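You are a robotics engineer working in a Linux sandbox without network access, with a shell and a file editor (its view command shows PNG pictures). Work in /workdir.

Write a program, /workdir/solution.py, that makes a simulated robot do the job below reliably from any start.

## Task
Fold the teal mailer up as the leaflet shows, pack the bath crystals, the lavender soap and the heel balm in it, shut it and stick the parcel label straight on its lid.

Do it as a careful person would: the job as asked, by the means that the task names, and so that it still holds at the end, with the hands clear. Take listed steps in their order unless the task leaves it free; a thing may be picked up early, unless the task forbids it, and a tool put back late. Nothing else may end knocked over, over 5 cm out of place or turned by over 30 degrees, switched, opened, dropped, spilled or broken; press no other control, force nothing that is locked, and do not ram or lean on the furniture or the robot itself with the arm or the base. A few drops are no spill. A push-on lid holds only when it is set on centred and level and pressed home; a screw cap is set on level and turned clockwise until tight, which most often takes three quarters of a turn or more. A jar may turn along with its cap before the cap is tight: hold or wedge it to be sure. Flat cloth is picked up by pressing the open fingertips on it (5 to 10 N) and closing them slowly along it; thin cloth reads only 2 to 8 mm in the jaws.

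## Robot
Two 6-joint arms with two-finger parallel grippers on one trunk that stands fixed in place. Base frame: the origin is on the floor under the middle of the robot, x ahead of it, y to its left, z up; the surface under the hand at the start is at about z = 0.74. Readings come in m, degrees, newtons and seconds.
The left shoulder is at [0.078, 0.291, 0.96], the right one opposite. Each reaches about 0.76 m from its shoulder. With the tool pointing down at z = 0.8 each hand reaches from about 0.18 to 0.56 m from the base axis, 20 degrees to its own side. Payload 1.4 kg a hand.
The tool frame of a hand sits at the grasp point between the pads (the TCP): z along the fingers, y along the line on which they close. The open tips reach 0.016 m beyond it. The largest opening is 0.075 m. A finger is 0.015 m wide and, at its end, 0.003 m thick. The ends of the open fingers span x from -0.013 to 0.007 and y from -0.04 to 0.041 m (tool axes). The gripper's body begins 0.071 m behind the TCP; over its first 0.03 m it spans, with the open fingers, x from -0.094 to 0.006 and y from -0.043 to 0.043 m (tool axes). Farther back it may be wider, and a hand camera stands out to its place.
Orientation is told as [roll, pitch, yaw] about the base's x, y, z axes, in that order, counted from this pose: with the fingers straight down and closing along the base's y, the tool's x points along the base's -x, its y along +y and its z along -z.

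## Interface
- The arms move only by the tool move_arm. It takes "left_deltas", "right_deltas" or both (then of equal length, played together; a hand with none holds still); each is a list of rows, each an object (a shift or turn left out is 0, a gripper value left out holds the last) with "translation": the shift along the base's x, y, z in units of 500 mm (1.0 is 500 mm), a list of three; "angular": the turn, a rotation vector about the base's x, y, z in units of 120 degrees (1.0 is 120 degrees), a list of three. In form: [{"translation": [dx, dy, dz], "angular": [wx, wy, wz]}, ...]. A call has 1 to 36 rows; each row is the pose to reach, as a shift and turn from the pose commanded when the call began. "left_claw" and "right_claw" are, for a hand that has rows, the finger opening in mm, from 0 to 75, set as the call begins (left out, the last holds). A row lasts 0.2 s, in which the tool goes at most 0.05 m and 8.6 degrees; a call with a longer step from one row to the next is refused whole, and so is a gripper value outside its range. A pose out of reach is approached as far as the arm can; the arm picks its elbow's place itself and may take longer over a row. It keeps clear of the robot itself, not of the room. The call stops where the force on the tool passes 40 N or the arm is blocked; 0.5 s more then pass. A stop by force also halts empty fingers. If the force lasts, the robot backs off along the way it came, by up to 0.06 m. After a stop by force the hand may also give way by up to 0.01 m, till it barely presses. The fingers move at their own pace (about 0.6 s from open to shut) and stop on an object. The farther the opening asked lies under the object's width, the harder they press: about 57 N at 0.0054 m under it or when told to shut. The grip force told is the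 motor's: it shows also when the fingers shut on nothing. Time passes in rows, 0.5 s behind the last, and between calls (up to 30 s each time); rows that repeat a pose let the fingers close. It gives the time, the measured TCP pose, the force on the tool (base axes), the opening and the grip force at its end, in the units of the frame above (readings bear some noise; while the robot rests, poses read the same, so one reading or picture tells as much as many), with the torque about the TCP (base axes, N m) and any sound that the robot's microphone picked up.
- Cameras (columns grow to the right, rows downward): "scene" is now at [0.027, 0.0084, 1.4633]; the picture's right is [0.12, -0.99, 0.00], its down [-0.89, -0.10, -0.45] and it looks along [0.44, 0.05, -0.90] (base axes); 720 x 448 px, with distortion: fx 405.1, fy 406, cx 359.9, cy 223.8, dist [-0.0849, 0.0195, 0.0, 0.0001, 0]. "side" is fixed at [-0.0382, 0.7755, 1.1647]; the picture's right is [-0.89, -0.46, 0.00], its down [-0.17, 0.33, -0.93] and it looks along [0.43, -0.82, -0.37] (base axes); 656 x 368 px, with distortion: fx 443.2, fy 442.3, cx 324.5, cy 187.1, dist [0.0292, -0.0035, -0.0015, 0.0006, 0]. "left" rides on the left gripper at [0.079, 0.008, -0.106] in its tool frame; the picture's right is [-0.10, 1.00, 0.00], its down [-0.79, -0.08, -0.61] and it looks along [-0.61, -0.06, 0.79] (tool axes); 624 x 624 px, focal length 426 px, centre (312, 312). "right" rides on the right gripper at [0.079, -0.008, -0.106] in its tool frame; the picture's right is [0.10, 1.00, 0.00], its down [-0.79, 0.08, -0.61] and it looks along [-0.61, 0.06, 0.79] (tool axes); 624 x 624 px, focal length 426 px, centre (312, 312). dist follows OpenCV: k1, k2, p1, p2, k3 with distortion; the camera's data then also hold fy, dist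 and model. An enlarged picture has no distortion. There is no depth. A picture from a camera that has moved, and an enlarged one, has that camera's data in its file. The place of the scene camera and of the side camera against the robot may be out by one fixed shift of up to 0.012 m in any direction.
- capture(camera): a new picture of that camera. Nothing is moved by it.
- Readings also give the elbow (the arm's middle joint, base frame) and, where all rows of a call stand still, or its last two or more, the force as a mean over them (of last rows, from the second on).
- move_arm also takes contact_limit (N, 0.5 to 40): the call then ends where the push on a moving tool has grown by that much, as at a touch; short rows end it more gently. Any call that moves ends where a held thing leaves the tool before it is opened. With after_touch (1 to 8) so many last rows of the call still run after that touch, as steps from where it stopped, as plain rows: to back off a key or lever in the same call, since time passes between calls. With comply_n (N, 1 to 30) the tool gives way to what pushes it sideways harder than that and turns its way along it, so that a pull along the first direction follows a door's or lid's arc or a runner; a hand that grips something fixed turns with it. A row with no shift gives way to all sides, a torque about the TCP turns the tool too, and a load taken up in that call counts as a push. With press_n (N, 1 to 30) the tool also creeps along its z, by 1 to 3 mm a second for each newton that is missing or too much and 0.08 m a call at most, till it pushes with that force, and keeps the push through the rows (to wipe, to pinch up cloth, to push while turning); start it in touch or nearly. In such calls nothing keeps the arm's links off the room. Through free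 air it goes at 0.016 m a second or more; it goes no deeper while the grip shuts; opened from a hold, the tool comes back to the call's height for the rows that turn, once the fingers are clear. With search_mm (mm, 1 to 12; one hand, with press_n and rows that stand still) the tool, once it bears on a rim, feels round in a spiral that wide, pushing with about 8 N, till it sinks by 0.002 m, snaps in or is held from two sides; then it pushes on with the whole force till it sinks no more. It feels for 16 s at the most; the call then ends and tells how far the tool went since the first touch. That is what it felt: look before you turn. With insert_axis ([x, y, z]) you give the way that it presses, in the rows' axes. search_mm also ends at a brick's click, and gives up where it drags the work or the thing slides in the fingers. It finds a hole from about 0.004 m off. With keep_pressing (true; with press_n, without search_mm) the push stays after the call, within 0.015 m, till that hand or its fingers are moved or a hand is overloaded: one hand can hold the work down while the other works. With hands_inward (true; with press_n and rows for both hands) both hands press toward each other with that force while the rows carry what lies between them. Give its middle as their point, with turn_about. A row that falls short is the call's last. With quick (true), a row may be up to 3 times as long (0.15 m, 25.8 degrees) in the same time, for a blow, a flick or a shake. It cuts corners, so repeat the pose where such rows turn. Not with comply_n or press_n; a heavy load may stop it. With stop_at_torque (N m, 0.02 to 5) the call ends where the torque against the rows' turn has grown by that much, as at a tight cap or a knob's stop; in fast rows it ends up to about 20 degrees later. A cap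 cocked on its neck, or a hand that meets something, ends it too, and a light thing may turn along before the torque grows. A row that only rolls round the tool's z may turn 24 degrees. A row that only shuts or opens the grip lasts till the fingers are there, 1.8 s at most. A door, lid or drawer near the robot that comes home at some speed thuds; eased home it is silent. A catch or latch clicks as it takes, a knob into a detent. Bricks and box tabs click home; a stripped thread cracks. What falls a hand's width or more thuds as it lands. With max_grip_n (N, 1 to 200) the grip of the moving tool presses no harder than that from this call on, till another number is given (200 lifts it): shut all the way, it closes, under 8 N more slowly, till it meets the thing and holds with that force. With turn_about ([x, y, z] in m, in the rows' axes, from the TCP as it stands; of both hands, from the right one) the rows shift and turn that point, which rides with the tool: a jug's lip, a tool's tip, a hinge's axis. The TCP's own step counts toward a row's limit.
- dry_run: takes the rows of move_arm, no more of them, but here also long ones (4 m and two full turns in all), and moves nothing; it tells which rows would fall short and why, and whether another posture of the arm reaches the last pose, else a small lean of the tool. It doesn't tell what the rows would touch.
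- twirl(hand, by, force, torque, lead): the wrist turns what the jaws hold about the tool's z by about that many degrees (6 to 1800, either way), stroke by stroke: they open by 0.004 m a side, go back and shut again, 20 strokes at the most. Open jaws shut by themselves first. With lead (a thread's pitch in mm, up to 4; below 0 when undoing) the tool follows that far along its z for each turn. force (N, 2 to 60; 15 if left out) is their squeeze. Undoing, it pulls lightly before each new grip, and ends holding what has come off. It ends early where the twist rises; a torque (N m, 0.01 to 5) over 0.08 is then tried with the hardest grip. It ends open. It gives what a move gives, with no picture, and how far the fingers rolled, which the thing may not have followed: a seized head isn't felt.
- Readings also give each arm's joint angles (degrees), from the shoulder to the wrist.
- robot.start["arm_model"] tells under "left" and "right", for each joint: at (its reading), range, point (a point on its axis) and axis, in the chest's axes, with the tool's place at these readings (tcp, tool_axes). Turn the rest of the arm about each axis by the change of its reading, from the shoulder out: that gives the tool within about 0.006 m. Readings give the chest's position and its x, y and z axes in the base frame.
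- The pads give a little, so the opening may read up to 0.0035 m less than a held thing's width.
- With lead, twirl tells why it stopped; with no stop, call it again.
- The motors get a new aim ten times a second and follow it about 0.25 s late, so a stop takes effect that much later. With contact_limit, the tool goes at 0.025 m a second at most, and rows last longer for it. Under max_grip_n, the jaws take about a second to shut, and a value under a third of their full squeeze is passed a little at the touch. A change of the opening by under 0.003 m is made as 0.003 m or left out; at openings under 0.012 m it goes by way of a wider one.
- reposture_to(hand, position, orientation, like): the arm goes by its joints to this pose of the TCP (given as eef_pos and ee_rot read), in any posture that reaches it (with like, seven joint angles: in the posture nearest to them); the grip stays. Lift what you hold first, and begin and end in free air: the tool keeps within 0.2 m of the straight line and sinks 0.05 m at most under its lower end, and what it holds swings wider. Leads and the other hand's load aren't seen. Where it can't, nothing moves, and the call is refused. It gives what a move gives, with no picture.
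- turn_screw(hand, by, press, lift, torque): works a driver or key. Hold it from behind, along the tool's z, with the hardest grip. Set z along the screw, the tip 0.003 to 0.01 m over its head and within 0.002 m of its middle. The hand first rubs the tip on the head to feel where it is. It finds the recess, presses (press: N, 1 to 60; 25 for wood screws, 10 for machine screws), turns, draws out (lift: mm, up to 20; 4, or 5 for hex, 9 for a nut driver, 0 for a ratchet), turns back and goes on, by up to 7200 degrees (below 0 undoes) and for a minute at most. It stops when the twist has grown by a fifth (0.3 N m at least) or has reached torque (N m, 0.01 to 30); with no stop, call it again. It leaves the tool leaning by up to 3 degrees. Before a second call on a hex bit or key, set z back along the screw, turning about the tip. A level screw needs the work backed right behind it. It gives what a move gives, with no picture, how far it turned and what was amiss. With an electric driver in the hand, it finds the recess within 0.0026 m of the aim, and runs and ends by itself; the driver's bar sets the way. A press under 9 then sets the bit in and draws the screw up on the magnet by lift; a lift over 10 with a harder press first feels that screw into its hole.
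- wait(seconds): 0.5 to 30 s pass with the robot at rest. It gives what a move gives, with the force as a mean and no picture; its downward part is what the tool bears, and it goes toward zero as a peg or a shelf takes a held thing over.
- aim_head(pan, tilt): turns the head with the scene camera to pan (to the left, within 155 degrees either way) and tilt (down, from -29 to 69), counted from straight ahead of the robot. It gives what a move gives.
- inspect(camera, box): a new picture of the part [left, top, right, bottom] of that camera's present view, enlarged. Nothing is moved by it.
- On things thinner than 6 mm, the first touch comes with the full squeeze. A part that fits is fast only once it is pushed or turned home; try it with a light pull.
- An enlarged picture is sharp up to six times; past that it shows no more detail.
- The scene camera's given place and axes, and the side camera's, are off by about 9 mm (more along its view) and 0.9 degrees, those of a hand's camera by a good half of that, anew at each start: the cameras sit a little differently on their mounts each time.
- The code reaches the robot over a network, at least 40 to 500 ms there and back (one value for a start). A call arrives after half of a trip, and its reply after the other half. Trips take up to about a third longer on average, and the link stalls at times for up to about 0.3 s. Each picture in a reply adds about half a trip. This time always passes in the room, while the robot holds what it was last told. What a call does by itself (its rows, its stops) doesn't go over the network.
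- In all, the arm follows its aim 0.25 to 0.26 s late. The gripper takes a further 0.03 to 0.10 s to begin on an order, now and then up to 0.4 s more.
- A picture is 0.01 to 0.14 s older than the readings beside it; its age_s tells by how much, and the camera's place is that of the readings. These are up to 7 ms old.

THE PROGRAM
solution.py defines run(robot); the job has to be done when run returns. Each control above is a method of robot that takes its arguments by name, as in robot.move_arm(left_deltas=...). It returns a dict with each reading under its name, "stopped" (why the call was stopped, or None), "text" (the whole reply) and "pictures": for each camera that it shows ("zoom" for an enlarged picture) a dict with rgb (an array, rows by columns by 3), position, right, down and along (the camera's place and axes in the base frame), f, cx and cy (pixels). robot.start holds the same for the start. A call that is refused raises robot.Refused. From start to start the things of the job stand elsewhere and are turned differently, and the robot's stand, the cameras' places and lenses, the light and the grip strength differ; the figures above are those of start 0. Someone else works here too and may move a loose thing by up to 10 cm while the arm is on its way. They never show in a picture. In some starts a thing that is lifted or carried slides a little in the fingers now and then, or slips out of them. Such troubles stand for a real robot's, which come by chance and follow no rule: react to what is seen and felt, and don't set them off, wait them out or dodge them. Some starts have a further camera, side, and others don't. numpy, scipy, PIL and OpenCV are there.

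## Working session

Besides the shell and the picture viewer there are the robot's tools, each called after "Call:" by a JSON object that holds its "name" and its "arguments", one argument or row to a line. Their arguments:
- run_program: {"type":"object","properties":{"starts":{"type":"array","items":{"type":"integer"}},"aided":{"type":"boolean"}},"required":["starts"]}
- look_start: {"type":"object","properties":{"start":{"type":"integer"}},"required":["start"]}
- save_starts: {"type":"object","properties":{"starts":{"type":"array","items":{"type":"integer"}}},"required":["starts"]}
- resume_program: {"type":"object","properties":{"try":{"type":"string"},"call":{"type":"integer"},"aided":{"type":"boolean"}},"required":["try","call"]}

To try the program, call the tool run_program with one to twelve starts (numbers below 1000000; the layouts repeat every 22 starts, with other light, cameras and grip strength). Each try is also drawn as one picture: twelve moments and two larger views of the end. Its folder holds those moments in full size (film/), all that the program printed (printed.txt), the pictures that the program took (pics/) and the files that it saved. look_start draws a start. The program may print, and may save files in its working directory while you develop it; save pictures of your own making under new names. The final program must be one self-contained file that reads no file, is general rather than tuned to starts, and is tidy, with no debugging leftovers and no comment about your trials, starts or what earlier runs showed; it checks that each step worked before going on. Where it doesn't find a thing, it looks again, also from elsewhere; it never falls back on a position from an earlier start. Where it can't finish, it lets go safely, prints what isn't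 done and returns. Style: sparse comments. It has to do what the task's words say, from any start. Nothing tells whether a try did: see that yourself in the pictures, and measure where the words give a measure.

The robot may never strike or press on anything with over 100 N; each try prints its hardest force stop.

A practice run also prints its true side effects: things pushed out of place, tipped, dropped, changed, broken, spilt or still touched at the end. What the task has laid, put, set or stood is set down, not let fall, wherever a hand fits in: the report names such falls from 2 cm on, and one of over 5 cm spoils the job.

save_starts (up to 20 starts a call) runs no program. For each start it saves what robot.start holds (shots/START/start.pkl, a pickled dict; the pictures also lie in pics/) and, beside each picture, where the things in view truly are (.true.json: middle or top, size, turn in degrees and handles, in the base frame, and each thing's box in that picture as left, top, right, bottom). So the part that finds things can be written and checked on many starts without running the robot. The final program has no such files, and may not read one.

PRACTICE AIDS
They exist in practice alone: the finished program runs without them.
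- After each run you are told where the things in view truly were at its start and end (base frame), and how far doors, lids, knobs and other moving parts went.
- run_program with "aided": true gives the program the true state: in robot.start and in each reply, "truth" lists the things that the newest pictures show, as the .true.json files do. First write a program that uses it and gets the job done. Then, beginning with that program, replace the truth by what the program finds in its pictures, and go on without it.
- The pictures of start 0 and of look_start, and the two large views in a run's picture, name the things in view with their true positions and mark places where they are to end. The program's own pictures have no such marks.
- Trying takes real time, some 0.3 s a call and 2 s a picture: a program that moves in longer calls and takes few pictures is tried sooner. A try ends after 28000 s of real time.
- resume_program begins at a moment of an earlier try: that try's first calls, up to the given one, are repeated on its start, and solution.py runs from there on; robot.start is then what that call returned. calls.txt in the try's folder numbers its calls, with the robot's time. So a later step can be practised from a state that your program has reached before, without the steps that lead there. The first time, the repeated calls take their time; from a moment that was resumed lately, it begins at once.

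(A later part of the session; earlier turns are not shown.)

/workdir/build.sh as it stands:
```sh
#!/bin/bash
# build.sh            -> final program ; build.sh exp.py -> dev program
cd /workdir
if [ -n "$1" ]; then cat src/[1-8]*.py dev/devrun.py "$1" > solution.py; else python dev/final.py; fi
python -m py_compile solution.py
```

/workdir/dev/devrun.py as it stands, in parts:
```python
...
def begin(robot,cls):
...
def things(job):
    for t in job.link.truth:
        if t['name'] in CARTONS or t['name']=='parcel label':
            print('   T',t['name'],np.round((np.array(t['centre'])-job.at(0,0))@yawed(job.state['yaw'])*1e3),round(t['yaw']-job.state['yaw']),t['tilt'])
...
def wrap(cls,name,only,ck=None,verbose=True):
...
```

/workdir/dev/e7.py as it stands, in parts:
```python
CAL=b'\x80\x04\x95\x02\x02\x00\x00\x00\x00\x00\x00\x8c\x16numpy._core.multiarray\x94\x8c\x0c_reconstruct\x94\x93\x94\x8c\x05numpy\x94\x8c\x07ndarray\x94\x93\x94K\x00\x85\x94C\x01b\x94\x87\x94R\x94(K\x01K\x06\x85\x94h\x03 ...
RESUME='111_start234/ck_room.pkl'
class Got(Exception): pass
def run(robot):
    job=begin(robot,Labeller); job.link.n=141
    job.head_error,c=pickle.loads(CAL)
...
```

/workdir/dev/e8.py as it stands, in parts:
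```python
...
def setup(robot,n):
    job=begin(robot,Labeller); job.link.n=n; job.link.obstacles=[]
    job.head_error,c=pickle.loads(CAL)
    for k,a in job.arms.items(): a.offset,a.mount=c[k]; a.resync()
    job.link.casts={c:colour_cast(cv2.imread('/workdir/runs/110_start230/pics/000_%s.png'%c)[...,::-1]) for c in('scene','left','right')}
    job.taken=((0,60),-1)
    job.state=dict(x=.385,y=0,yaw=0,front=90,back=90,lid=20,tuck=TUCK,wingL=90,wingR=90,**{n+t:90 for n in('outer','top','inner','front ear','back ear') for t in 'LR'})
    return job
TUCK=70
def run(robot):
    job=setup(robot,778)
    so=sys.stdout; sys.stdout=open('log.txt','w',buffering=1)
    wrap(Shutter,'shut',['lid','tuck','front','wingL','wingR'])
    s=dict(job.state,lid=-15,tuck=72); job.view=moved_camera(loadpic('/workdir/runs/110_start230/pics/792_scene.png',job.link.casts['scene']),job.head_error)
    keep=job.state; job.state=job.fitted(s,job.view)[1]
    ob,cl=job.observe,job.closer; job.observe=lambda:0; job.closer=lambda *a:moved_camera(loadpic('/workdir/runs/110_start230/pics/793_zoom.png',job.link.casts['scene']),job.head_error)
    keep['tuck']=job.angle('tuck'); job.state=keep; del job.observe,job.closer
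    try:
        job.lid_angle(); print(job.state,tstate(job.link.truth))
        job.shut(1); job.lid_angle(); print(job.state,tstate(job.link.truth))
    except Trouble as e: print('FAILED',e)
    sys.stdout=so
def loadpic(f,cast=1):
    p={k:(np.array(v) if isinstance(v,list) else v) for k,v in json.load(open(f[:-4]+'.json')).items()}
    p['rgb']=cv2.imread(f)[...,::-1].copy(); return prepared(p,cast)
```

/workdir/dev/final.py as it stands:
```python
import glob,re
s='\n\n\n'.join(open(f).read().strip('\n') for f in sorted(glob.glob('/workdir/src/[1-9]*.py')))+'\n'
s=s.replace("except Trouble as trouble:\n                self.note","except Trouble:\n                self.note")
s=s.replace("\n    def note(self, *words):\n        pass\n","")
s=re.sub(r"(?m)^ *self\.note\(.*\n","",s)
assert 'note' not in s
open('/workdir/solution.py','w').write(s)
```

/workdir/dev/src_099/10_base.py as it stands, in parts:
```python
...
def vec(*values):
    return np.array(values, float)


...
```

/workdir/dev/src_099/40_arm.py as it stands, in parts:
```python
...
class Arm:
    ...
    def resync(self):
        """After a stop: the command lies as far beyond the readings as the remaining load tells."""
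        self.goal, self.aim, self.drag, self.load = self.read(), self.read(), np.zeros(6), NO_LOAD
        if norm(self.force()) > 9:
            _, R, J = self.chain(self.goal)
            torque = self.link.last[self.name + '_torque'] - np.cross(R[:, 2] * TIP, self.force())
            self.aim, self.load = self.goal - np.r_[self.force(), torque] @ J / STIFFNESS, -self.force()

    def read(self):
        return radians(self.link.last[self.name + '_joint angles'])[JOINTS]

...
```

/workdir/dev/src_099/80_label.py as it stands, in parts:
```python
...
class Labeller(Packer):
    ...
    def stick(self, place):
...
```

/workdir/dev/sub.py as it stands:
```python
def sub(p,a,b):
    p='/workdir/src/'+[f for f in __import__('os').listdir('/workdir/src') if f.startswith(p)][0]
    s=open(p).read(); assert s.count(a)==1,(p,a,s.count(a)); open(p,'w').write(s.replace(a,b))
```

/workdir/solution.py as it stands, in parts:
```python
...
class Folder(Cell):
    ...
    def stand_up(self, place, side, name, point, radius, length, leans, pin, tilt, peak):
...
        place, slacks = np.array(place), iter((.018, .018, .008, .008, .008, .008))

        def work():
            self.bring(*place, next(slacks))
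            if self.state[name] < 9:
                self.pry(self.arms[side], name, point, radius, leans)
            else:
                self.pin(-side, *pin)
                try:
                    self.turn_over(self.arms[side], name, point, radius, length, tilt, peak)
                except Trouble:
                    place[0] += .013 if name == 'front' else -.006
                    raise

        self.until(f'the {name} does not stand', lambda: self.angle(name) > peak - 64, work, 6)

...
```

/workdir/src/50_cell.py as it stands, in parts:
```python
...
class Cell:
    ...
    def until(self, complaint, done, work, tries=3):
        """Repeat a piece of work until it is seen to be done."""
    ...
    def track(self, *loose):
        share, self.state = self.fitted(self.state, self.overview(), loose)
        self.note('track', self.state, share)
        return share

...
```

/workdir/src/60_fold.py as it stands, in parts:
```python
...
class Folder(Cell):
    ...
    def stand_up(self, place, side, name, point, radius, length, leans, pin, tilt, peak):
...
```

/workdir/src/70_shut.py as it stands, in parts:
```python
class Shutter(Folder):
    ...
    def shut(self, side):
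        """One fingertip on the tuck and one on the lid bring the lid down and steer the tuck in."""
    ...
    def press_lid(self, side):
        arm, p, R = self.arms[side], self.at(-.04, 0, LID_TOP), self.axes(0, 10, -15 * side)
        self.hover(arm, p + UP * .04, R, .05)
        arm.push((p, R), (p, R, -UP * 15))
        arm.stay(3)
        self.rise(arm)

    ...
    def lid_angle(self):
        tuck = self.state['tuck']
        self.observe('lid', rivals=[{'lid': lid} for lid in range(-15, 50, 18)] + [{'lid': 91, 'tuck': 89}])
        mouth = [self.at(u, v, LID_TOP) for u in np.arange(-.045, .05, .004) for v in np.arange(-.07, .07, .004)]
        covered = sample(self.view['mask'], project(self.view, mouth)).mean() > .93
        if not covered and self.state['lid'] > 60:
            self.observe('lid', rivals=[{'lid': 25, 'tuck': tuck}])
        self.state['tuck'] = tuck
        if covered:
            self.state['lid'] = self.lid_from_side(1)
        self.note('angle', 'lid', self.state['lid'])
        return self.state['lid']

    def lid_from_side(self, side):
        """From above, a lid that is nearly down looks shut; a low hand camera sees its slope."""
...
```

```bash
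cd /workdir; python - <<'E'
exec(open('/workdir/dev/sub.py').read())
sub('70','''            self.state['lid'] = self.lid_from_side(1)
''','''            self.state['lid'] = self.lid_from_side(1)
            if self.state['lid'] < 68:
                self.track()
''')
s=open('/workdir/dev/e8.py').read()
a=s.index('TUCK=70'); b=s.index('def loadpic')
open('/workdir/dev/e9.py','w').write(s[:a]+'''TUCK=76
def run(robot):
    job=setup(robot,805)
    so=sys.stdout; sys.stdout=open('log.txt','w',buffering=1)
    wrap(Shutter,'shut',['lid','tuck','front','wingL','wingR'])
    try:
        job.until('the lid is not shut', lambda: job.lid_angle() > 86, lambda: job.shut(1) if job.state['lid'] < 68 else job.press_lid(1), 3)
        job.state.update(lid=91, tuck=89); job.stick(vec(.39,0)); things(job); print('DONE')
    except Trouble as e: print('FAILED',e)
    sys.stdout=so
'''+s[b:])
E
./build.sh dev/e9.py
```

```text
(no output)
```

Call:
{"name": "resume_program", "arguments": {
  "try": "110_start230",
  "call": 805,
  "aided": true
}}

```text
start 230: the program ran to its end; ended at 1895 s after 123 calls; force stops 0; side effects: none; picture: runs/115_start230/film.png
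truly, at the start (base frame, m): teal mailer middle [0.444, 0.052, 0.741], turned -88.0 degrees; bath crystals middle [0.583, 0.31, 0.748], turned 137.0 degrees; teal mailer inside top [0.448, 0.053, 0.743], turned -88.0 degrees; lavender soap middle [0.416, 0.357, 0.748], turned 74.0 degrees; heel balm middle [0.434, -0.247, 0.748], turned -126.0 degrees; parcel label middle [0.551, -0.366, 0.815], turned -120.0 degrees; teal mailer left front ear middle [0.351, 0.171, 0.741], turned to -0.0 degrees (shut 90.0, open 0.0); teal mailer left wall top middle [0.438, 0.217, 0.741], turned to 0.0 degrees (shut 90.0, open 0.0); teal mailer left outer wall middle [0.44, 0.182, 0.741], turned to -0.0 degrees (shut 90.0, open 0.0); teal mailer left inner wall middle [0.437, 0.251, 0.741], turned to 0.0 degrees (shut 90.0, open 0.0); teal mailer front wall middle [0.354, 0.049, 0.741], turned to 0.0 degrees (shut 90.0, open 0.0); teal mailer left back ear middle [0.529, 0.177, 0.741], turned to 0.0 degrees (shut 90.0, open 0.0); teal mailer back wall middle [0.535, 0.055, 0.741], turned to -0.0 degrees (shut 90.0, open 0.0); teal mailer right front ear middle [0.359, -0.072, 0.741], turned to -0.0 degrees (shut 90.0, open 0.0); teal mailer left lid wing middle [0.62, 0.169, 0.741], turned to 0.0 degrees (shut 90.0, open 0.0); label feeder middle [0.579, -0.382, 0.777], turned -120.0 degrees
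truly, at the end (base frame, m): teal mailer middle [0.395, 0.006, 0.741], turned -93.0 degrees; lavender soap middle [0.39, -0.029, 0.751], turned -4.0 degrees; heel balm middle [0.396, 0.039, 0.767], turned 177.0 degrees; parcel label middle [0.392, -0.015, 0.804], turned -93.0 degrees; label feeder middle [0.579, -0.382, 0.777], turned -120.0 degrees; teal mailer right wall top middle [0.389, -0.089, 0.805], turned to 89.4 degrees (shut 90.0, open 0.0); teal mailer left wall top middle [0.4, 0.101, 0.805], turned to 88.2 degrees (shut 90.0, open 0.0); teal mailer left front ear middle [0.367, 0.103, 0.772], turned to 89.5 degrees (shut 90.0, open 0.0); teal mailer right front ear middle [0.356, -0.087, 0.772], turned to 89.5 degrees (shut 90.0, open 0.0); teal mailer right outer wall middle [0.389, -0.093, 0.773], turned to 89.6 degrees (shut 90.0, open 0.0); teal mailer left outer wall middle [0.4, 0.104, 0.773], turned to 89.6 degrees (shut 90.0, open 0.0); teal mailer right inner wall middle [0.389, -0.086, 0.774], turned to 89.9 degrees (shut 90.0, open 0.0); teal mailer left inner wall middle [0.4, 0.097, 0.774], turned to 91.2 degrees (shut 90.0, open 0.0); teal mailer right lid wing middle [0.391, -0.081, 0.779], turned to 91.5 degrees (shut 90.0, open 0.0); teal mailer left lid wing middle [0.4, 0.093, 0.779], turned to 89.5 degrees (shut 90.0, open 0.0)
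truly, parts that move: teal mailer left front ear turns from 90 (shut) to 0 (open) degrees: -0 at the start, -0 to 89.5 on the way, 89.5 at the end; teal mailer left wall top turns from 90 (shut) to 0 (open) degrees: 0 at the start, 0 to 88.2 on the way, 88.2 at the end; teal mailer left outer wall turns from 90 (shut) to 0 (open) degrees: -0 at the start, -0 to 89.6 on the way, 89.6 at the end; teal mailer left inner wall turns from 90 (shut) to 0 (open) degrees: 0 at the start, 0 to 91.2 on the way, 91.2 at the end; teal mailer front wall turns from 90 (shut) to 0 (open) degrees: 0 at the start, 0 to 90.3 on the way, 89.4 at the end; teal mailer left back ear turns from 90 (shut) to 0 (open) degrees: 0 at the start, 0 to 0 on the way, 0 at the end; teal mailer back wall turns from 90 (shut) to 0 (open) degrees: -0 at the start, -0 to 91.2 on the way, 90.8 at the end; teal mailer right front ear turns from 90 (shut) to 0 (open) degrees: -0 at the start, -0 to 89.5 on the way, 89.5 at the end
```

```bash
cd /workdir; cut -c1-200 runs/115_start230/log.txt | sed 's/np.float64//g'
```

```text
806 observe (380,1,-2.9)  0.763 1.174 TRUE (382,6,-2.0) lid=41 tuck=73 wingL=90 wingR=92 
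807 WATCH front 89 lid_angle lid_from_side hover swing free play play
813 side [((1.052057522857572), (37.57325387964017)), ((1.0949089637453953), (40.208821845386986)), ((0.99646982368445), (56.77663367381427)
814 angle lid 40.209 true 40.552299569957626 @(380,1,-3)
815 l -16,3,200 at -14,5,199 F-1,0,0 w44.0  (382,6,-2.0) front=89 lid=39 tuck=73 wingL=90 wingR=92
816 l -16,3,153 at -15,3,153 F2,-1,1 w44.0  (382,6,-2.0) front=89 lid=39 tuck=73 wingL=90 wingR=92
817 l -21,3,133 at -28,4,129 F1,-1,0 w44.0  (382,6,-2.0) front=89 lid=50 tuck=75 wingL=90 wingR=92
818 l -23,3,130 at -28,4,129 F2,-1,1 w44.0  (382,6,-2.0) front=89 lid=50 tuck=75 wingL=90 wingR=92
819 l -23,3,121 at -26,5,119 F-3,2,1 w59.2  (382,6,-2.0) front=89 lid=49 tuck=81 wingL=90 wingR=92
820 l -24,3,115 at -25,3,112 F2,-1,1 w68.4  (383,6,-2.0) front=89 lid=50 tuck=85 wingL=90 wingR=92
821 l -24,3,109 at -25,3,106 F1,-1,1 w74.4  (383,6,-2.0) front=89 lid=52 tuck=85 wingL=90 wingR=92
822 l -25,3,105 at -25,3,104 F0,-2,-0 w74.4  (383,6,-2.0) front=89 lid=54 tuck=87 wingL=90 wingR=92
823 l -25,3,105 at -25,3,104 F0,-2,0 w74.4  (383,6,-2.0) front=89 lid=54 tuck=87 wingL=90 wingR=92
824 l -24,3,102 at -25,4,101 F1,-1,1 w70.3  (383,6,-2.0) front=89 lid=56 tuck=90 wingL=90 wingR=92
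825 l -23,3,99 at -24,5,98 F1,-2,1 w66.6  (388,6,-3.0) front=89 lid=57 tuck=93 wingL=90 wingR=92
826 l -21,3,97 at -21,4,98 F0,0,0 w60.7  (391,5,-3.0) front=89 lid=58 tuck=97 wingL=90 wingR=92
827 l -21,3,94 at -21,4,95 F0,-1,0 w55.5  (393,5,-3.0) front=89 lid=60 tuck=99 wingL=90 wingR=92
828 l -22,3,91 at -21,4,95 F-0,-2,2 w52.5  (394,5,-3.0) front=90 lid=60 tuck=102 wingL=90 wingR=92
829 l -24,3,87 at -19,2,94 F0,-0,2 w52.5  (397,4,-3.0) front=90 lid=61 tuck=103 wingL=90 wingR=92
830 l -25,3,82 at -19,1,93 F-1,0,4 w52.9  (397,4,-3.0) front=90 lid=61 tuck=105 wingL=90 wingR=92
831 l -26,3,78 at -21,2,84 F0,1,3 w52.5  (397,4,-3.0) front=90 lid=66 tuck=104 wingL=90 wingR=92
832 l -26,3,74 at -24,-1,74 F-0,-0,3 w52.5  (397,4,-3.0) front=90 lid=73 tuck=102 wingL=90 wingR=92
833 l -27,3,69 at -24,-1,74 F-2,0,8 w52.2  (397,4,-3.0) front=90 lid=73 tuck=102 wingL=90 wingR=92
834 l -31,3,68 at -33,1,64 F0,-0,1 w57.3  (396,5,-3.0) front=90 lid=82 tuck=97 wingL=90 wingR=92
835 l -35,3,68 at -36,3,66 F-0,-0,2 w62.5  (396,5,-3.0) front=90 lid=83 tuck=96 wingL=90 wingR=92
836 l -40,3,69 at -38,2,68 F-2,2,2 w67.7  (396,5,-3.0) front=90 lid=84 tuck=95 wingL=90 wingR=92
837 l -45,3,70 at -41,3,71 F-0,1,3 w74.7  (396,5,-3.0) front=90 lid=85 tuck=94 wingL=90 wingR=92
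838 l -46,3,66 at -42,4,65 F-0,0,3 w74.7  (396,5,-3.0) front=89 lid=91 tuck=88 wingL=90 wingR=92
839 l -47,3,62 at -43,3,64 F-0,0,11 w74.7  (396,5,-3.0) front=89 lid=91 tuck=88 wingL=90 wingR=92
840 l -49,3,59 at -44,2,64 F-0,0,17 w74.4  (396,5,-3.0) front=89 lid=91 tuck=88 wingL=90 wingR=92
841 l -49,3,59 at -44,2,64 F-1,0,17 w74.4  (396,5,-3.0) front=89 lid=91 tuck=88 wingL=90 wingR=92
842 l -49,3,59 at -42,2,64 F-1,1,6 w74.4  (396,5,-3.0) front=89 lid=91 tuck=88 wingL=90 wingR=92
843 l -49,3,140 at -50,4,138 F1,0,-2 w74.7  (396,5,-3.0) front=89 lid=91 tuck=88 wingL=90 wingR=92
853 side [((0.9393636286427878), (30.78588225544153)), ((0.950858854715485), (42.0601704965375)), ((0.9814090663739984), (54.26183661716049)
853 angle lid 91.114 true 92.2877617659459 @(394,0,-4)
912 label -0.004 -0.022 0.197 
928 label -0.004 -0.022 0.206 
   T lavender soap [ -0. -30.  11.] 0 0
   T heel balm [ 0. 38. 27.] 181 0
   T parcel label [  1. -16.  64.] -89 2
DONE
```

```bash
cd /workdir; python - <<'E'
cal=open('/workdir/dev/cal_110_start234.pkl','rb').read()
open('/workdir/dev/e7.py','w').write('CAL=%r\n'%cal+'''RESUME='111_start234/ck_room.pkl'
def run(robot):
    job=begin(robot,Labeller); job.link.n=141
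    job.head_error,c=pickle.loads(CAL)
    for k,a in job.arms.items(): a.offset,a.mount=c[k]; a.resync()
    job.taken=((0,60),-1); job.state=dict(x=.38,y=.04,yaw=0,front=14)
    so=sys.stdout; sys.stdout=open('log.txt','w',buffering=1)
    try:
        job.stand_up(vec(.37,.03), 1, 'front', (-.059, .055), .063, .19, (0, .2, .4), (.052, .075), 27, 147); print('DONE')
    except Trouble as e: print('FAILED',e)
    sys.stdout=so
''')
E
./build.sh dev/e7.py
```

```text
(no output)
```

Call:
{"name": "resume_program", "arguments": {
  "try": "110_start234",
  "call": 141,
  "aided": true
}}

```text
start 234: the program ran to its end; ended at 514 s after 82 calls; force stops 0; side effects: none; picture: runs/116_start234/film.png
truly, at the start (base frame, m): teal mailer middle [0.41, 0.072, 0.741], turned -103.0 degrees; bath crystals middle [0.462, 0.385, 0.748], turned -147.0 degrees; teal mailer inside top [0.414, 0.071, 0.743], turned -103.0 degrees; lavender soap middle [0.606, 0.334, 0.748], turned -55.0 degrees; heel balm middle [0.338, -0.334, 0.748], turned -79.0 degrees; parcel label middle [0.565, -0.228, 0.815], turned -118.0 degrees; teal mailer right front ear middle [0.296, -0.026, 0.741], turned to -0.0 degrees (shut 90.0, open 0.0); teal mailer right wall top middle [0.372, -0.089, 0.741], turned to 0.0 degrees (shut 90.0, open 0.0); teal mailer right inner wall middle [0.365, -0.122, 0.741], turned to 0.0 degrees (shut 90.0, open 0.0); teal mailer right outer wall middle [0.38, -0.055, 0.741], turned to -0.0 degrees (shut 90.0, open 0.0); teal mailer front wall middle [0.322, 0.092, 0.741], turned to 0.0 degrees (shut 90.0, open 0.0); teal mailer right back ear middle [0.469, -0.067, 0.741], turned to 0.0 degrees (shut 90.0, open 0.0); teal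 mailer back wall middle [0.498, 0.051, 0.741], turned to -0.0 degrees (shut 90.0, open 0.0); teal mailer left front ear middle [0.351, 0.21, 0.741], turned to -0.0 degrees (shut 90.0, open 0.0); teal mailer left inner wall middle [0.455, 0.266, 0.741], turned to 0.0 degrees (shut 90.0, open 0.0); teal mailer right lid wing middle [0.56, -0.077, 0.741], turned to 0.0 degrees (shut 90.0, open 0.0)
truly, at the end (base frame, m): teal mailer middle [0.401, 0.019, 0.742], turned -94.0 degrees; bath crystals middle [0.462, 0.385, 0.748], turned -147.0 degrees; teal mailer inside top [0.405, 0.019, 0.743], turned -94.0 degrees; lavender soap middle [0.606, 0.334, 0.748], turned -55.0 degrees; heel balm middle [0.426, -0.418, 0.748], turned -18.0 degrees; parcel label middle [0.565, -0.228, 0.815], turned -118.0 degrees; teal mailer left inner wall middle [0.415, 0.218, 0.742], turned to -0.0 degrees (shut 90.0, open 0.0); teal mailer left front ear middle [0.345, 0.144, 0.771], turned to -6.9 degrees (shut 90.0, open 0.0); teal mailer left wall top middle [0.412, 0.183, 0.742], turned to 0.0 degrees (shut 90.0, open 0.0); teal mailer right inner wall middle [0.387, -0.18, 0.742], turned to 0.1 degrees (shut 90.0, open 0.0); teal mailer left outer wall middle [0.41, 0.149, 0.742], turned to -0.0 degrees (shut 90.0, open 0.0); teal mailer right wall top middle [0.389, -0.146, 0.742], turned to 0.1 degrees (shut 90.0, open 0.0); teal mailer right front ear middle [0.328, -0.097, 0.771], turned to -6.9 degrees (shut 90.0, open 0.0); teal mailer right outer wall middle [0.392, -0.111, 0.742], turned to 0.1 degrees (shut 90.0, open 0.0); teal mailer left back ear middle [0.498, 0.134, 0.742], turned to 0.0 degrees (shut 90.0, open 0.0); teal mailer front wall middle [0.339, 0.023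, 0.773], turned to 85.2 degrees (shut 90.0, open 0.0)
truly, parts that move: teal mailer right front ear turns from 90 (shut) to 0 (open) degrees: -0 at the start, -17.5 to -0 on the way, -6.9 at the end; teal mailer right wall top turns from 90 (shut) to 0 (open) degrees: 0 at the start, 0 to 0.1 on the way, 0.1 at the end; teal mailer right inner wall turns from 90 (shut) to 0 (open) degrees: 0 at the start, 0 to 0.1 on the way, 0.1 at the end; teal mailer right outer wall turns from 90 (shut) to 0 (open) degrees: -0 at the start, -0 to 0.3 on the way, 0.1 at the end; teal mailer front wall turns from 90 (shut) to 0 (open) degrees: 0 at the start, 0 to 142.6 on the way, 85.2 at the end; teal mailer right back ear turns from 90 (shut) to 0 (open) degrees: 0 at the start, 0 to 0.2 on the way, 0.2 at the end; teal mailer back wall turns from 90 (shut) to 0 (open) degrees: -0 at the start, -0 to 0.8 on the way, -0 at the end; teal mailer left front ear turns from 90 (shut) to 0 (open) degrees: -0 at the start, -17.5 to -0 on the way, -6.9 at the end
```

```bash
cd /workdir; cut -c1-200 runs/116_start234/log.txt | sed 's/np.float64//g'
```

```text
142 angle front 14.875 true None @(381,25,-1)
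151 TROUBLE the left arm was stopped: out of reach (371,11,-3.0) front=14
160 angle front 14.993 true None @(380,24,-1)
168 TROUBLE the left arm was stopped: out of reach (370,10,-3.0) front=14
177 angle front 14.757 true None @(379,23,-1)
223 angle front 86.000 true 85.2 @(410,34,-2) line 0.45@86 fit-ok 68..124
DONE
```

```bash
cd /workdir; python - <<'E'
exec(open('/workdir/dev/sub.py').read())
sub('60','''                    place[0] += .013 if name == 'front' else -.006
''','''                    if name == 'front':
                        place[0] = max(place[0], .402)  # any nearer, the hand may meet the trunk
''')
sub('60','''        """Pry a panel and turn it over; if the hand can't get at it, the mailer is moved along for the next try."""
''','')
E
./build.sh && cp solution.py dev/final_117.py && diff dev/final_110.py solution.py; python -m pyflakes solution.py 2>/dev/null | head
```

```text
1107c1107
<         slacks = iter((.018, .018, .008, .008, .008))
---
>         place, slacks = np.array(place), iter((.018, .018, .008, .008, .008, .008))
1115c1115,1120
<                 self.turn_over(self.arms[side], name, point, radius, length, tilt, peak)
---
>                 try:
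>                     self.turn_over(self.arms[side], name, point, radius, length, tilt, peak)
>                 except Trouble:
>                     if name == 'front':
>                         place[0] = max(place[0], .402)  # any nearer, the hand may meet the trunk
>                     raise
1117c1122
<         self.until(f'the {name} does not stand', lambda: self.angle(name) > peak - 64, work, 5)
---
>         self.until(f'the {name} does not stand', lambda: self.angle(name) > peak - 64, work, 6)
1414a1420,1421
>             if self.state['lid'] < 68:
>                 self.track()
1422,1426c1429
<         pic, fits = arm.look(), []
<         for lid in (50, 72, 81, 90):
<             x, _, share = fit_outline(lambda x: [({**self.state, 'lid': x[6], 'tuck': 180 - x[6]}, moved_camera(pic, x[:6]))],
<                                       [0] * 6 + [lid], [.004] * 3 + [.015] * 3 + [5])
<             fits.append((share, x[6]))
---
>         pic = arm.look()
1427a1431,1441
>         return self.lid_in(pic)
> 
>     def lid_in(self, pic):
>         def rated(lid, tucked):
>             def view(x):
>                 return {**self.state, 'lid': x[6], **({'tuck': 180 - x[6]} if tucked else {})}, moved_camera(pic, x[:6])
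> 
>             x, _, share = fit_outline(lambda x: [view(x)], [0] * 6 + [lid], [.004] * 3 + [.015] * 3 + [5])
>             return overlap(*view(x)[::-1]) + .3 * share, x[6]
> 
>         fits = [rated(lid, False) for lid in (30, 42, 54)] + [rated(lid, True) for lid in (72, 81, 90)]
```

Call:
{"name": "run_program", "arguments": {
  "starts": [236,237,238,239,240,241,242,243,244,245,246,247],
  "aided": false
}}

```text
start 236: the program ran to its end; ended at 1970 s after 917 calls; force stops 0; side effects: none; picture: runs/117_start236/film.png
truly, at the start (base frame, m): teal mailer middle [0.459, 0.049, 0.741], turned -107.0 degrees; bath crystals middle [0.663, 0.353, 0.748], turned 122.0 degrees; teal mailer inside top [0.462, 0.048, 0.743], turned -107.0 degrees; lavender soap middle [0.348, 0.304, 0.748], turned 152.0 degrees; heel balm middle [0.346, -0.333, 0.748], turned -159.0 degrees; parcel label middle [0.539, -0.324, 0.815], turned -81.0 degrees; teal mailer right front ear middle [0.338, -0.042, 0.741], turned to -0.0 degrees (shut 90.0, open 0.0); teal mailer right inner wall middle [0.401, -0.142, 0.741], turned to 0.0 degrees (shut 90.0, open 0.0); teal mailer right wall top middle [0.411, -0.109, 0.741], turned to 0.0 degrees (shut 90.0, open 0.0); teal mailer right outer wall middle [0.421, -0.076, 0.741], turned to -0.0 degrees (shut 90.0, open 0.0); teal mailer right back ear middle [0.509, -0.093, 0.741], turned to 0.0 degrees (shut 90.0, open 0.0); teal mailer front wall middle [0.372, 0.075, 0.741], turned to 0.0 degrees (shut 90.0, open 0.0); teal mailer back wall middle [0.545, 0.023, 0.741], turned to -0.0 degrees (shut 90.0, open 0.0); teal mailer right lid wing middle [0.599, -0.109, 0.741], turned to 0.0 degrees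 (shut 90.0, open 0.0); label feeder middle [0.572, -0.319, 0.777], turned -81.0 degrees; teal mailer left front ear middle [0.408, 0.19, 0.741], turned to -0.0 degrees (shut 90.0, open 0.0)
truly, at the end (base frame, m): teal mailer middle [0.394, 0.009, 0.741], turned -87.0 degrees; bath crystals middle [0.391, 0.041, 0.751], turned -176.0 degrees; teal mailer inside top [0.398, 0.009, 0.743], turned -87.0 degrees; lavender soap middle [0.399, -0.027, 0.751], turned -176.0 degrees; heel balm middle [0.397, 0.041, 0.767], turned -176.0 degrees; parcel label middle [0.398, -0.006, 0.804], turned -87.0 degrees; label feeder middle [0.572, -0.319, 0.777], turned -81.0 degrees; teal mailer right wall top middle [0.399, -0.087, 0.805], turned to 88.0 degrees (shut 90.0, open 0.0); teal mailer left wall top middle [0.39, 0.104, 0.805], turned to 87.8 degrees (shut 90.0, open 0.0); teal mailer right front ear middle [0.366, -0.088, 0.772], turned to 89.5 degrees (shut 90.0, open 0.0); teal mailer left front ear middle [0.357, 0.102, 0.772], turned to 89.5 degrees (shut 90.0, open 0.0); teal mailer right outer wall middle [0.399, -0.09, 0.773], turned to 89.6 degrees (shut 90.0, open 0.0); teal mailer left outer wall middle [0.389, 0.107, 0.773], turned to 89.6 degrees (shut 90.0, open 0.0); teal mailer right inner wall middle [0.398, -0.083, 0.774], turned to 91.4 degrees (shut 90.0, open 0.0); teal mailer right lid wing middle [0.399, -0.076, 0.779], turned to 95.4 degrees (shut 90.0, open 0.0); teal mailer left inner wall middle [0.39, 0.1, 0.774], turned to 91.5 degrees (shut 90.0, open 0.0)
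truly, parts that move: teal mailer right front ear turns from 90 (shut) to 0 (open) degrees: -0 at the start, -22.9 to 152.2 on the way, 89.5 at the end; teal mailer right inner wall turns from 90 (shut) to 0 (open) degrees: 0 at the start, 0 to 107.8 on the way, 91.4 at the end; teal mailer right wall top turns from 90 (shut) to 0 (open) degrees: 0 at the start, 0 to 99.4 on the way, 88 at the end; teal mailer right outer wall turns from 90 (shut) to 0 (open) degrees: -0 at the start, -0.1 to 90.4 on the way, 89.6 at the end; teal mailer right back ear turns from 90 (shut) to 0 (open) degrees: 0 at the start, 0 to 158.4 on the way, 89.5 at the end; teal mailer front wall turns from 90 (shut) to 0 (open) degrees: 0 at the start, 0 to 144.6 on the way, 89.4 at the end; teal mailer back wall turns from 90 (shut) to 0 (open) degrees: -0 at the start, -0 to 91.2 on the way, 90.8 at the end; teal mailer right lid wing turns from 90 (shut) to 0 (open) degrees: 0 at the start, 0 to 159.7 on the way, 95.4 at the end

start 237: the program ran to its end; ended at 1934 s after 823 calls; force stops 0; side effects: none; picture: runs/117_start237/film.png
truly, at the start (base frame, m): teal mailer middle [0.373, 0.116, 0.741], turned -100.0 degrees; bath crystals middle [0.596, 0.307, 0.748], turned 131.0 degrees; teal mailer inside top [0.376, 0.115, 0.743], turned -100.0 degrees; lavender soap middle [0.46, 0.4, 0.748], turned 144.0 degrees; heel balm middle [0.4, -0.212, 0.748], turned 107.0 degrees; parcel label middle [0.563, -0.302, 0.815], turned -52.0 degrees; teal mailer right front ear middle [0.264, 0.012, 0.741], turned to -0.0 degrees (shut 90.0, open 0.0); teal mailer right wall top middle [0.344, -0.047, 0.741], turned to 0.0 degrees (shut 90.0, open 0.0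); teal mailer right inner wall middle [0.338, -0.081, 0.741], turned to 0.0 degrees (shut 90.0, open 0.0); teal mailer right outer wall middle [0.35, -0.012, 0.741], turned to -0.0 degrees (shut 90.0, open 0.0); teal mailer front wall middle [0.284, 0.131, 0.741], turned to 0.0 degrees (shut 90.0, open 0.0); teal mailer right back ear middle [0.439, -0.019, 0.741], turned to 0.0 degrees (shut 90.0, open 0.0); teal mailer back wall middle [0.462, 0.1, 0.741], turned to -0.0 degrees (shut 90.0, open 0.0); teal mailer right lid wing middle [0.531, -0.024, 0.741], turned to 0.0 degrees (shut 90.0, open 0.0); teal mailer left inner wall middle [0.407, 0.312, 0.741], turned to 0.0 degrees (shut 90.0, open 0.0); teal mailer left front ear middle [0.306, 0.25, 0.741], turned to -0.0 degrees (shut 90.0, open 0.0)
truly, at the end (base frame, m): teal mailer middle [0.375, -0.014, 0.741], turned -93.0 degrees; bath crystals middle [0.376, 0.018, 0.751], turned 176.0 degrees; teal mailer inside top [0.379, -0.014, 0.743], turned -93.0 degrees; lavender soap middle [0.371, -0.049, 0.751], turned 176.0 degrees; heel balm middle [0.38, 0.016, 0.767], turned 176.0 degrees; parcel label middle [0.378, -0.038, 0.805], turned -94.0 degrees; teal mailer left wall top middle [0.38, 0.081, 0.805], turned to 87.9 degrees (shut 90.0, open 0.0); teal mailer left front ear middle [0.347, 0.082, 0.772], turned to 89.5 degrees (shut 90.0, open 0.0); teal mailer right wall top middle [0.37, -0.109, 0.805], turned to 88.8 degrees (shut 90.0, open 0.0); teal mailer left outer wall middle [0.38, 0.084, 0.773], turned to 89.6 degrees (shut 90.0, open 0.0); teal mailer right front ear middle [0.337, -0.108, 0.772], turned to 89.5 degrees (shut 90.0, open 0.0); teal mailer left inner wall middle [0.379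, 0.077, 0.774], turned to 91.4 degrees (shut 90.0, open 0.0); teal mailer left lid wing middle [0.38, 0.072, 0.779], turned to 91.1 degrees (shut 90.0, open 0.0); teal mailer right outer wall middle [0.37, -0.113, 0.773], turned to 89.6 degrees (shut 90.0, open 0.0); teal mailer left back ear middle [0.412, 0.079, 0.771], turned to 89.5 degrees (shut 90.0, open 0.0); teal mailer right inner wall middle [0.37, -0.106, 0.774], turned to 90.5 degrees (shut 90.0, open 0.0)
truly, parts that move: teal mailer right front ear turns from 90 (shut) to 0 (open) degrees: -0 at the start, -20 to 151 on the way, 89.5 at the end; teal mailer right wall top turns from 90 (shut) to 0 (open) degrees: 0 at the start, -0.1 to 99 on the way, 88.8 at the end; teal mailer right inner wall turns from 90 (shut) to 0 (open) degrees: 0 at the start, 0 to 106.7 on the way, 90.5 at the end; teal mailer right outer wall turns from 90 (shut) to 0 (open) degrees: -0 at the start, -0.1 to 90.4 on the way, 89.6 at the end; teal mailer front wall turns from 90 (shut) to 0 (open) degrees: 0 at the start, 0 to 143.5 on the way, 89.4 at the end; teal mailer right back ear turns from 90 (shut) to 0 (open) degrees: 0 at the start, 0 to 158.1 on the way, 89.5 at the end; teal mailer back wall turns from 90 (shut) to 0 (open) degrees: -0 at the start, -0.1 to 91.2 on the way, 90.8 at the end; teal mailer right lid wing turns from 90 (shut) to 0 (open) degrees: 0 at the start, 0 to 159 on the way, 95.1 at the end

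start 238: the program ran to its end; ended at 1764 s after 903 calls; force stops 0; side effects: none; picture: runs/117_start238/film.png
truly, at the start (base frame, m): teal mailer middle [0.428, 0.13, 0.741], turned -83.0 degrees; bath crystals middle [0.658, 0.394, 0.748], turned 46.0 degrees; teal mailer inside top [0.432, 0.13, 0.743], turned -83.0 degrees; lavender soap middle [0.404, 0.451, 0.748], turned -23.0 degrees; heel balm middle [0.339, -0.203, 0.748], turned 144.0 degrees; parcel label middle [0.581, -0.113, 0.815], turned -109.0 degrees; teal mailer right front ear middle [0.354, -0.001, 0.741], turned to -0.0 degrees (shut 90.0, open 0.0); teal mailer left front ear middle [0.325, 0.24, 0.741], turned to -0.0 degrees (shut 90.0, open 0.0); teal mailer front wall middle [0.339, 0.119, 0.741], turned to 0.0 degrees (shut 90.0, open 0.0); teal mailer right outer wall middle [0.443, 0.001, 0.741], turned to -0.0 degrees (shut 90.0, open 0.0); teal mailer left wall top middle [0.409, 0.294, 0.741], turned to 0.0 degrees (shut 90.0, open 0.0); teal mailer left outer wall middle [0.413, 0.259, 0.741], turned to -0.0 degrees (shut 90.0, open 0.0); teal mailer right wall top middle [0.448, -0.034, 0.741], turned to 0.0 degrees (shut 90.0, open 0.0); teal mailer left inner wall middle [0.405, 0.328, 0.741], turned to 0.0 degrees (shut 90.0, open 0.0); teal mailer right inner wall middle [0.452, -0.068, 0.741], turned to 0.0 degrees (shut 90.0, open 0.0); teal mailer left back ear middle [0.502, 0.261, 0.741], turned to 0.0 degrees (shut 90.0, open 0.0)
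truly, at the end (base frame, m): teal mailer middle [0.378, 0.0, 0.741], turned -90.0 degrees; bath crystals middle [0.377, 0.032, 0.751], turned 0.0 degrees; teal mailer inside top [0.382, 0.0, 0.743], turned -90.0 degrees; lavender soap middle [0.38, -0.034, 0.751], turned 1.0 degrees; heel balm middle [0.382, 0.032, 0.767], turned -177.0 degrees; parcel label middle [0.382, -0.018, 0.804], turned -90.0 degrees; teal mailer right wall top middle [0.378, -0.095, 0.805], turned to 88.9 degrees (shut 90.0, open 0.0); teal mailer left wall top middle [0.379, 0.095, 0.805], turned to 86.6 degrees (shut 90.0, open 0.0); teal mailer right front ear middle [0.345, -0.095, 0.772], turned to 89.5 degrees (shut 90.0, open 0.0); teal mailer left front ear middle [0.346, 0.095, 0.772], turned to 89.5 degrees (shut 90.0, open 0.0); teal mailer right outer wall middle [0.378, -0.099, 0.773], turned to 89.6 degrees (shut 90.0, open 0.0); teal mailer left outer wall middle [0.379, 0.098, 0.773], turned to 89.6 degrees (shut 90.0, open 0.0); teal mailer right inner wall middle [0.378, -0.091, 0.774], turned to 90.5 degrees (shut 90.0, open 0.0); teal mailer left inner wall middle [0.379, 0.091, 0.774], turned to 92.7 degrees (shut 90.0, open 0.0); teal mailer left lid wing middle [0.38, 0.087, 0.779], turned to 89.1 degrees (shut 90.0, open 0.0); teal mailer right lid wing middle [0.379, -0.085, 0.779], turned to 94.4 degrees (shut 90.0, open 0.0)
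truly, parts that move: teal mailer right front ear turns from 90 (shut) to 0 (open) degrees: -0 at the start, -14.3 to 151.5 on the way, 89.5 at the end; teal mailer left front ear turns from 90 (shut) to 0 (open) degrees: -0 at the start, -14.3 to 152.3 on the way, 89.5 at the end; teal mailer front wall turns from 90 (shut) to 0 (open) degrees: 0 at the start, 0 to 141.8 on the way, 89.4 at the end; teal mailer right outer wall turns from 90 (shut) to 0 (open) degrees: -0 at the start, -0.1 to 90.4 on the way, 89.6 at the end; teal mailer left wall top turns from 90 (shut) to 0 (open) degrees: 0 at the start, 0 to 90.2 on the way, 86.6 at the end; teal mailer left outer wall turns from 90 (shut) to 0 (open) degrees: -0 at the start, -0.1 to 90.5 on the way, 89.6 at the end; teal mailer right wall top turns from 90 (shut) to 0 (open) degrees: 0 at the start, 0 to 99.4 on the way, 88.9 at the end; teal mailer left inner wall turns from 90 (shut) to 0 (open) degrees: 0 at the start, 0 to 111.2 on the way, 92.7 at the end

start 239: the program ran to its end; ended at 1979 s after 816 calls; force stops 0; side effects: none; picture: runs/117_start239/film.png
truly, at the start (base frame, m): teal mailer middle [0.397, 0.082, 0.741], turned -83.0 degrees; bath crystals middle [0.613, 0.298, 0.748], turned 31.0 degrees; teal mailer inside top [0.401, 0.082, 0.743], turned -83.0 degrees; lavender soap middle [0.356, 0.384, 0.748], turned 139.0 degrees; heel balm middle [0.457, -0.302, 0.748], turned -37.0 degrees; parcel label middle [0.59, -0.223, 0.815], turned -98.0 degrees; teal mailer left outer wall middle [0.38, 0.211, 0.741], turned to -0.0 degrees (shut 90.0, open 0.0); teal mailer left front ear middle [0.292, 0.19, 0.741], turned to -0.0 degrees (shut 90.0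, open 0.0); teal mailer left wall top middle [0.375, 0.245, 0.741], turned to 0.0 degrees (shut 90.0, open 0.0); teal mailer left inner wall middle [0.371, 0.279, 0.741], turned to 0.0 degrees (shut 90.0, open 0.0); teal mailer front wall middle [0.307, 0.07, 0.741], turned to 0.0 degrees (shut 90.0, open 0.0); teal mailer left back ear middle [0.469, 0.214, 0.741], turned to 0.0 degrees (shut 90.0, open 0.0); teal mailer back wall middle [0.486, 0.094, 0.741], turned to -0.0 degrees (shut 90.0, open 0.0); teal mailer right front ear middle [0.324, -0.05, 0.741], turned to -0.0 degrees (shut 90.0, open 0.0); teal mailer left lid wing middle [0.561, 0.215, 0.741], turned to 0.0 degrees (shut 90.0, open 0.0); teal mailer right wall top middle [0.418, -0.082, 0.741], turned to 0.0 degrees (shut 90.0, open 0.0)
truly, at the end (base frame, m): teal mailer middle [0.392, 0.012, 0.741], turned -89.0 degrees; bath crystals middle [0.39, 0.046, 0.751], turned 1.0 degrees; teal mailer inside top [0.396, 0.012, 0.743], turned -89.0 degrees; lavender soap middle [0.392, -0.022, 0.751], turned -179.0 degrees; heel balm middle [0.389, 0.043, 0.767], turned 1.0 degrees; parcel label middle [0.399, -0.007, 0.805], turned -88.0 degrees; teal mailer right wall top middle [0.394, -0.083, 0.805], turned to 88.4 degrees (shut 90.0, open 0.0); teal mailer left wall top middle [0.391, 0.107, 0.805], turned to 87.1 degrees (shut 90.0, open 0.0); teal mailer left front ear middle [0.358, 0.106, 0.772], turned to 89.5 degrees (shut 90.0, open 0.0); teal mailer right front ear middle [0.361, -0.084, 0.772], turned to 89.5 degrees (shut 90.0, open 0.0); teal mailer right outer wall middle [0.394, -0.087, 0.773], turned to 89.6 degrees (shut 90.0, open 0.0); teal mailer left outer wall middle [0.391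, 0.11, 0.773], turned to 89.6 degrees (shut 90.0, open 0.0); teal mailer right inner wall middle [0.394, -0.08, 0.774], turned to 91.0 degrees (shut 90.0, open 0.0); teal mailer left inner wall middle [0.391, 0.103, 0.774], turned to 92.2 degrees (shut 90.0, open 0.0); teal mailer right lid wing middle [0.395, -0.076, 0.779], turned to 89.1 degrees (shut 90.0, open 0.0); teal mailer left lid wing middle [0.392, 0.098, 0.779], turned to 90.8 degrees (shut 90.0, open 0.0)
truly, parts that move: teal mailer left outer wall turns from 90 (shut) to 0 (open) degrees: -0 at the start, -0.1 to 90.4 on the way, 89.6 at the end; teal mailer left front ear turns from 90 (shut) to 0 (open) degrees: -0 at the start, -23.7 to 151.1 on the way, 89.5 at the end; teal mailer left wall top turns from 90 (shut) to 0 (open) degrees: 0 at the start, 0 to 90.4 on the way, 87.1 at the end; teal mailer left inner wall turns from 90 (shut) to 0 (open) degrees: 0 at the start, 0 to 112 on the way, 92.2 at the end; teal mailer front wall turns from 90 (shut) to 0 (open) degrees: 0 at the start, 0 to 144.9 on the way, 89.4 at the end; teal mailer left back ear turns from 90 (shut) to 0 (open) degrees: 0 at the start, 0 to 157.7 on the way, 89.5 at the end; teal mailer back wall turns from 90 (shut) to 0 (open) degrees: -0 at the start, -0 to 91.2 on the way, 90.8 at the end; teal mailer right front ear turns from 90 (shut) to 0 (open) degrees: -0 at the start, -23.7 to 151.5 on the way, 89.5 at the end

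start 240: the program ran to its end; ended at 1693 s after 844 calls; force stops 0; side effects: none; picture: runs/117_start240/film.png
truly, at the start (base frame, m): teal mailer middle [0.412, 0.072, 0.741], turned -123.0 degrees; bath crystals middle [0.605, 0.345, 0.748], turned 164.0 degrees; teal mailer inside top [0.415, 0.069, 0.743], turned -123.0 degrees; lavender soap middle [0.678, 0.17, 0.748], turned -97.0 degrees; heel balm middle [0.373, -0.465, 0.748], turned 151.0 degrees; parcel label middle [0.548, -0.293, 0.815], turned -100.0 degrees; teal mailer right inner wall middle [0.302, -0.095, 0.741], turned to 0.0 degrees (shut 90.0, open 0.0); teal mailer right wall top middle [0.321, -0.066, 0.741], turned to 0.0 degrees (shut 90.0, open 0.0); teal mailer right outer wall middle [0.34, -0.037, 0.741], turned to -0.0 degrees (shut 90.0, open 0.0); teal mailer right back ear middle [0.42, -0.079, 0.741], turned to 0.0 degrees (shut 90.0, open 0.0); teal mailer right front ear middle [0.271, 0.019, 0.741], turned to -0.0 degrees (shut 90.0, open 0.0); teal mailer right lid wing middle [0.501, -0.12, 0.741], turned to 0.0 degrees (shut 90.0, open 0.0); teal mailer left front ear middle [0.404, 0.222, 0.741], turned to -0.0 degrees (shut 90.0, open 0.0); teal mailer back wall middle [0.487, 0.022, 0.741], turned to -0.0 degrees (shut 90.0, open 0.0); teal mailer front wall middle [0.336, 0.121, 0.741], turned to 0.0 degrees (shut 90.0, open 0.0); teal mailer lid middle [0.562, -0.027, 0.741], turned to -0.0 degrees (shut 90.0, open 0.0)
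truly, at the end (base frame, m): teal mailer middle [0.387, 0.002, 0.741], turned -87.0 degrees; bath crystals middle [0.391, 0.034, 0.751], turned -179.0 degrees; teal mailer inside top [0.391, 0.002, 0.743], turned -87.0 degrees; lavender soap middle [0.384, -0.029, 0.751], turned -176.0 degrees; heel balm middle [0.393, 0.032, 0.767], turned -176.0 degrees; parcel label middle [0.389, -0.018, 0.805], turned -87.0 degrees; label feeder middle [0.58, -0.299, 0.777], turned -100.0 degrees; teal mailer right wall top middle [0.392, -0.093, 0.805], turned to 89.8 degrees (shut 90.0, open 0.0); teal mailer right front ear middle [0.359, -0.095, 0.772], turned to 89.5 degrees (shut 90.0, open 0.0); teal mailer left wall top middle [0.383, 0.097, 0.805], turned to 87.8 degrees (shut 90.0, open 0.0); teal mailer right outer wall middle [0.392, -0.097, 0.773], turned to 89.6 degrees (shut 90.0, open 0.0); teal mailer left front ear middle [0.35, 0.095, 0.772], turned to 89.5 degrees (shut 90.0, open 0.0); teal mailer right inner wall middle [0.391, -0.089, 0.774], turned to 89.5 degrees (shut 90.0, open 0.0); teal mailer left outer wall middle [0.382, 0.1, 0.773], turned to 89.6 degrees (shut 90.0, open 0.0); teal mailer right lid wing middle [0.392, -0.084, 0.779], turned to 93.4 degrees (shut 90.0, open 0.0); teal mailer left inner wall middle [0.383, 0.093, 0.774], turned to 91.6 degrees (shut 90.0, open 0.0)
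truly, parts that move: teal mailer right inner wall turns from 90 (shut) to 0 (open) degrees: 0 at the start, 0 to 110.4 on the way, 89.5 at the end; teal mailer right wall top turns from 90 (shut) to 0 (open) degrees: 0 at the start, -0.3 to 99.2 on the way, 89.8 at the end; teal mailer right outer wall turns from 90 (shut) to 0 (open) degrees: -0 at the start, -0.2 to 90.4 on the way, 89.6 at the end; teal mailer right back ear turns from 90 (shut) to 0 (open) degrees: 0 at the start, 0 to 158 on the way, 89.5 at the end; teal mailer right front ear turns from 90 (shut) to 0 (open) degrees: -0 at the start, -24.3 to 151.7 on the way, 89.5 at the end; teal mailer right lid wing turns from 90 (shut) to 0 (open) degrees: 0 at the start, 0 to 156.3 on the way, 93.4 at the end; teal mailer left front ear turns from 90 (shut) to 0 (open) degrees: -0 at the start, -24.3 to 151.3 on the way, 89.5 at the end; teal mailer back wall turns from 90 (shut) to 0 (open) degrees: -0 at the start, -0 to 91.2 on the way, 90.8 at the end

start 241: the program ran to its end; ended at 2024 s after 850 calls; force stops 0; side effects: none; picture: runs/117_start241/film.png
truly, at the start (base frame, m): teal mailer middle [0.451, 0.093, 0.741], turned -83.0 degrees; bath crystals middle [0.58, 0.342, 0.748], turned -99.0 degrees; teal mailer inside top [0.455, 0.093, 0.743], turned -83.0 degrees; lavender soap middle [0.405, 0.404, 0.748], turned -126.0 degrees; heel balm middle [0.532, -0.215, 0.748], turned 133.0 degrees; parcel label middle [0.643, -0.226, 0.815], turned -64.0 degrees; teal mailer left front ear middle [0.348, 0.203, 0.741], turned to -0.0 degrees (shut 90.0, open 0.0); teal mailer left outer wall middle [0.435, 0.222, 0.741], turned to -0.0 degrees (shut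 90.0, open 0.0); teal mailer left wall top middle [0.431, 0.257, 0.741], turned to 0.0 degrees (shut 90.0, open 0.0); teal mailer left inner wall middle [0.427, 0.291, 0.741], turned to 0.0 degrees (shut 90.0, open 0.0); teal mailer front wall middle [0.361, 0.082, 0.741], turned to 0.0 degrees (shut 90.0, open 0.0); teal mailer left back ear middle [0.525, 0.224, 0.741], turned to 0.0 degrees (shut 90.0, open 0.0); teal mailer back wall middle [0.541, 0.104, 0.741], turned to -0.0 degrees (shut 90.0, open 0.0); teal mailer right front ear middle [0.377, -0.038, 0.741], turned to -0.0 degrees (shut 90.0, open 0.0); teal mailer left lid wing middle [0.616, 0.224, 0.741], turned to 0.0 degrees (shut 90.0, open 0.0); teal mailer right outer wall middle [0.466, -0.036, 0.741], turned to -0.0 degrees (shut 90.0, open 0.0)
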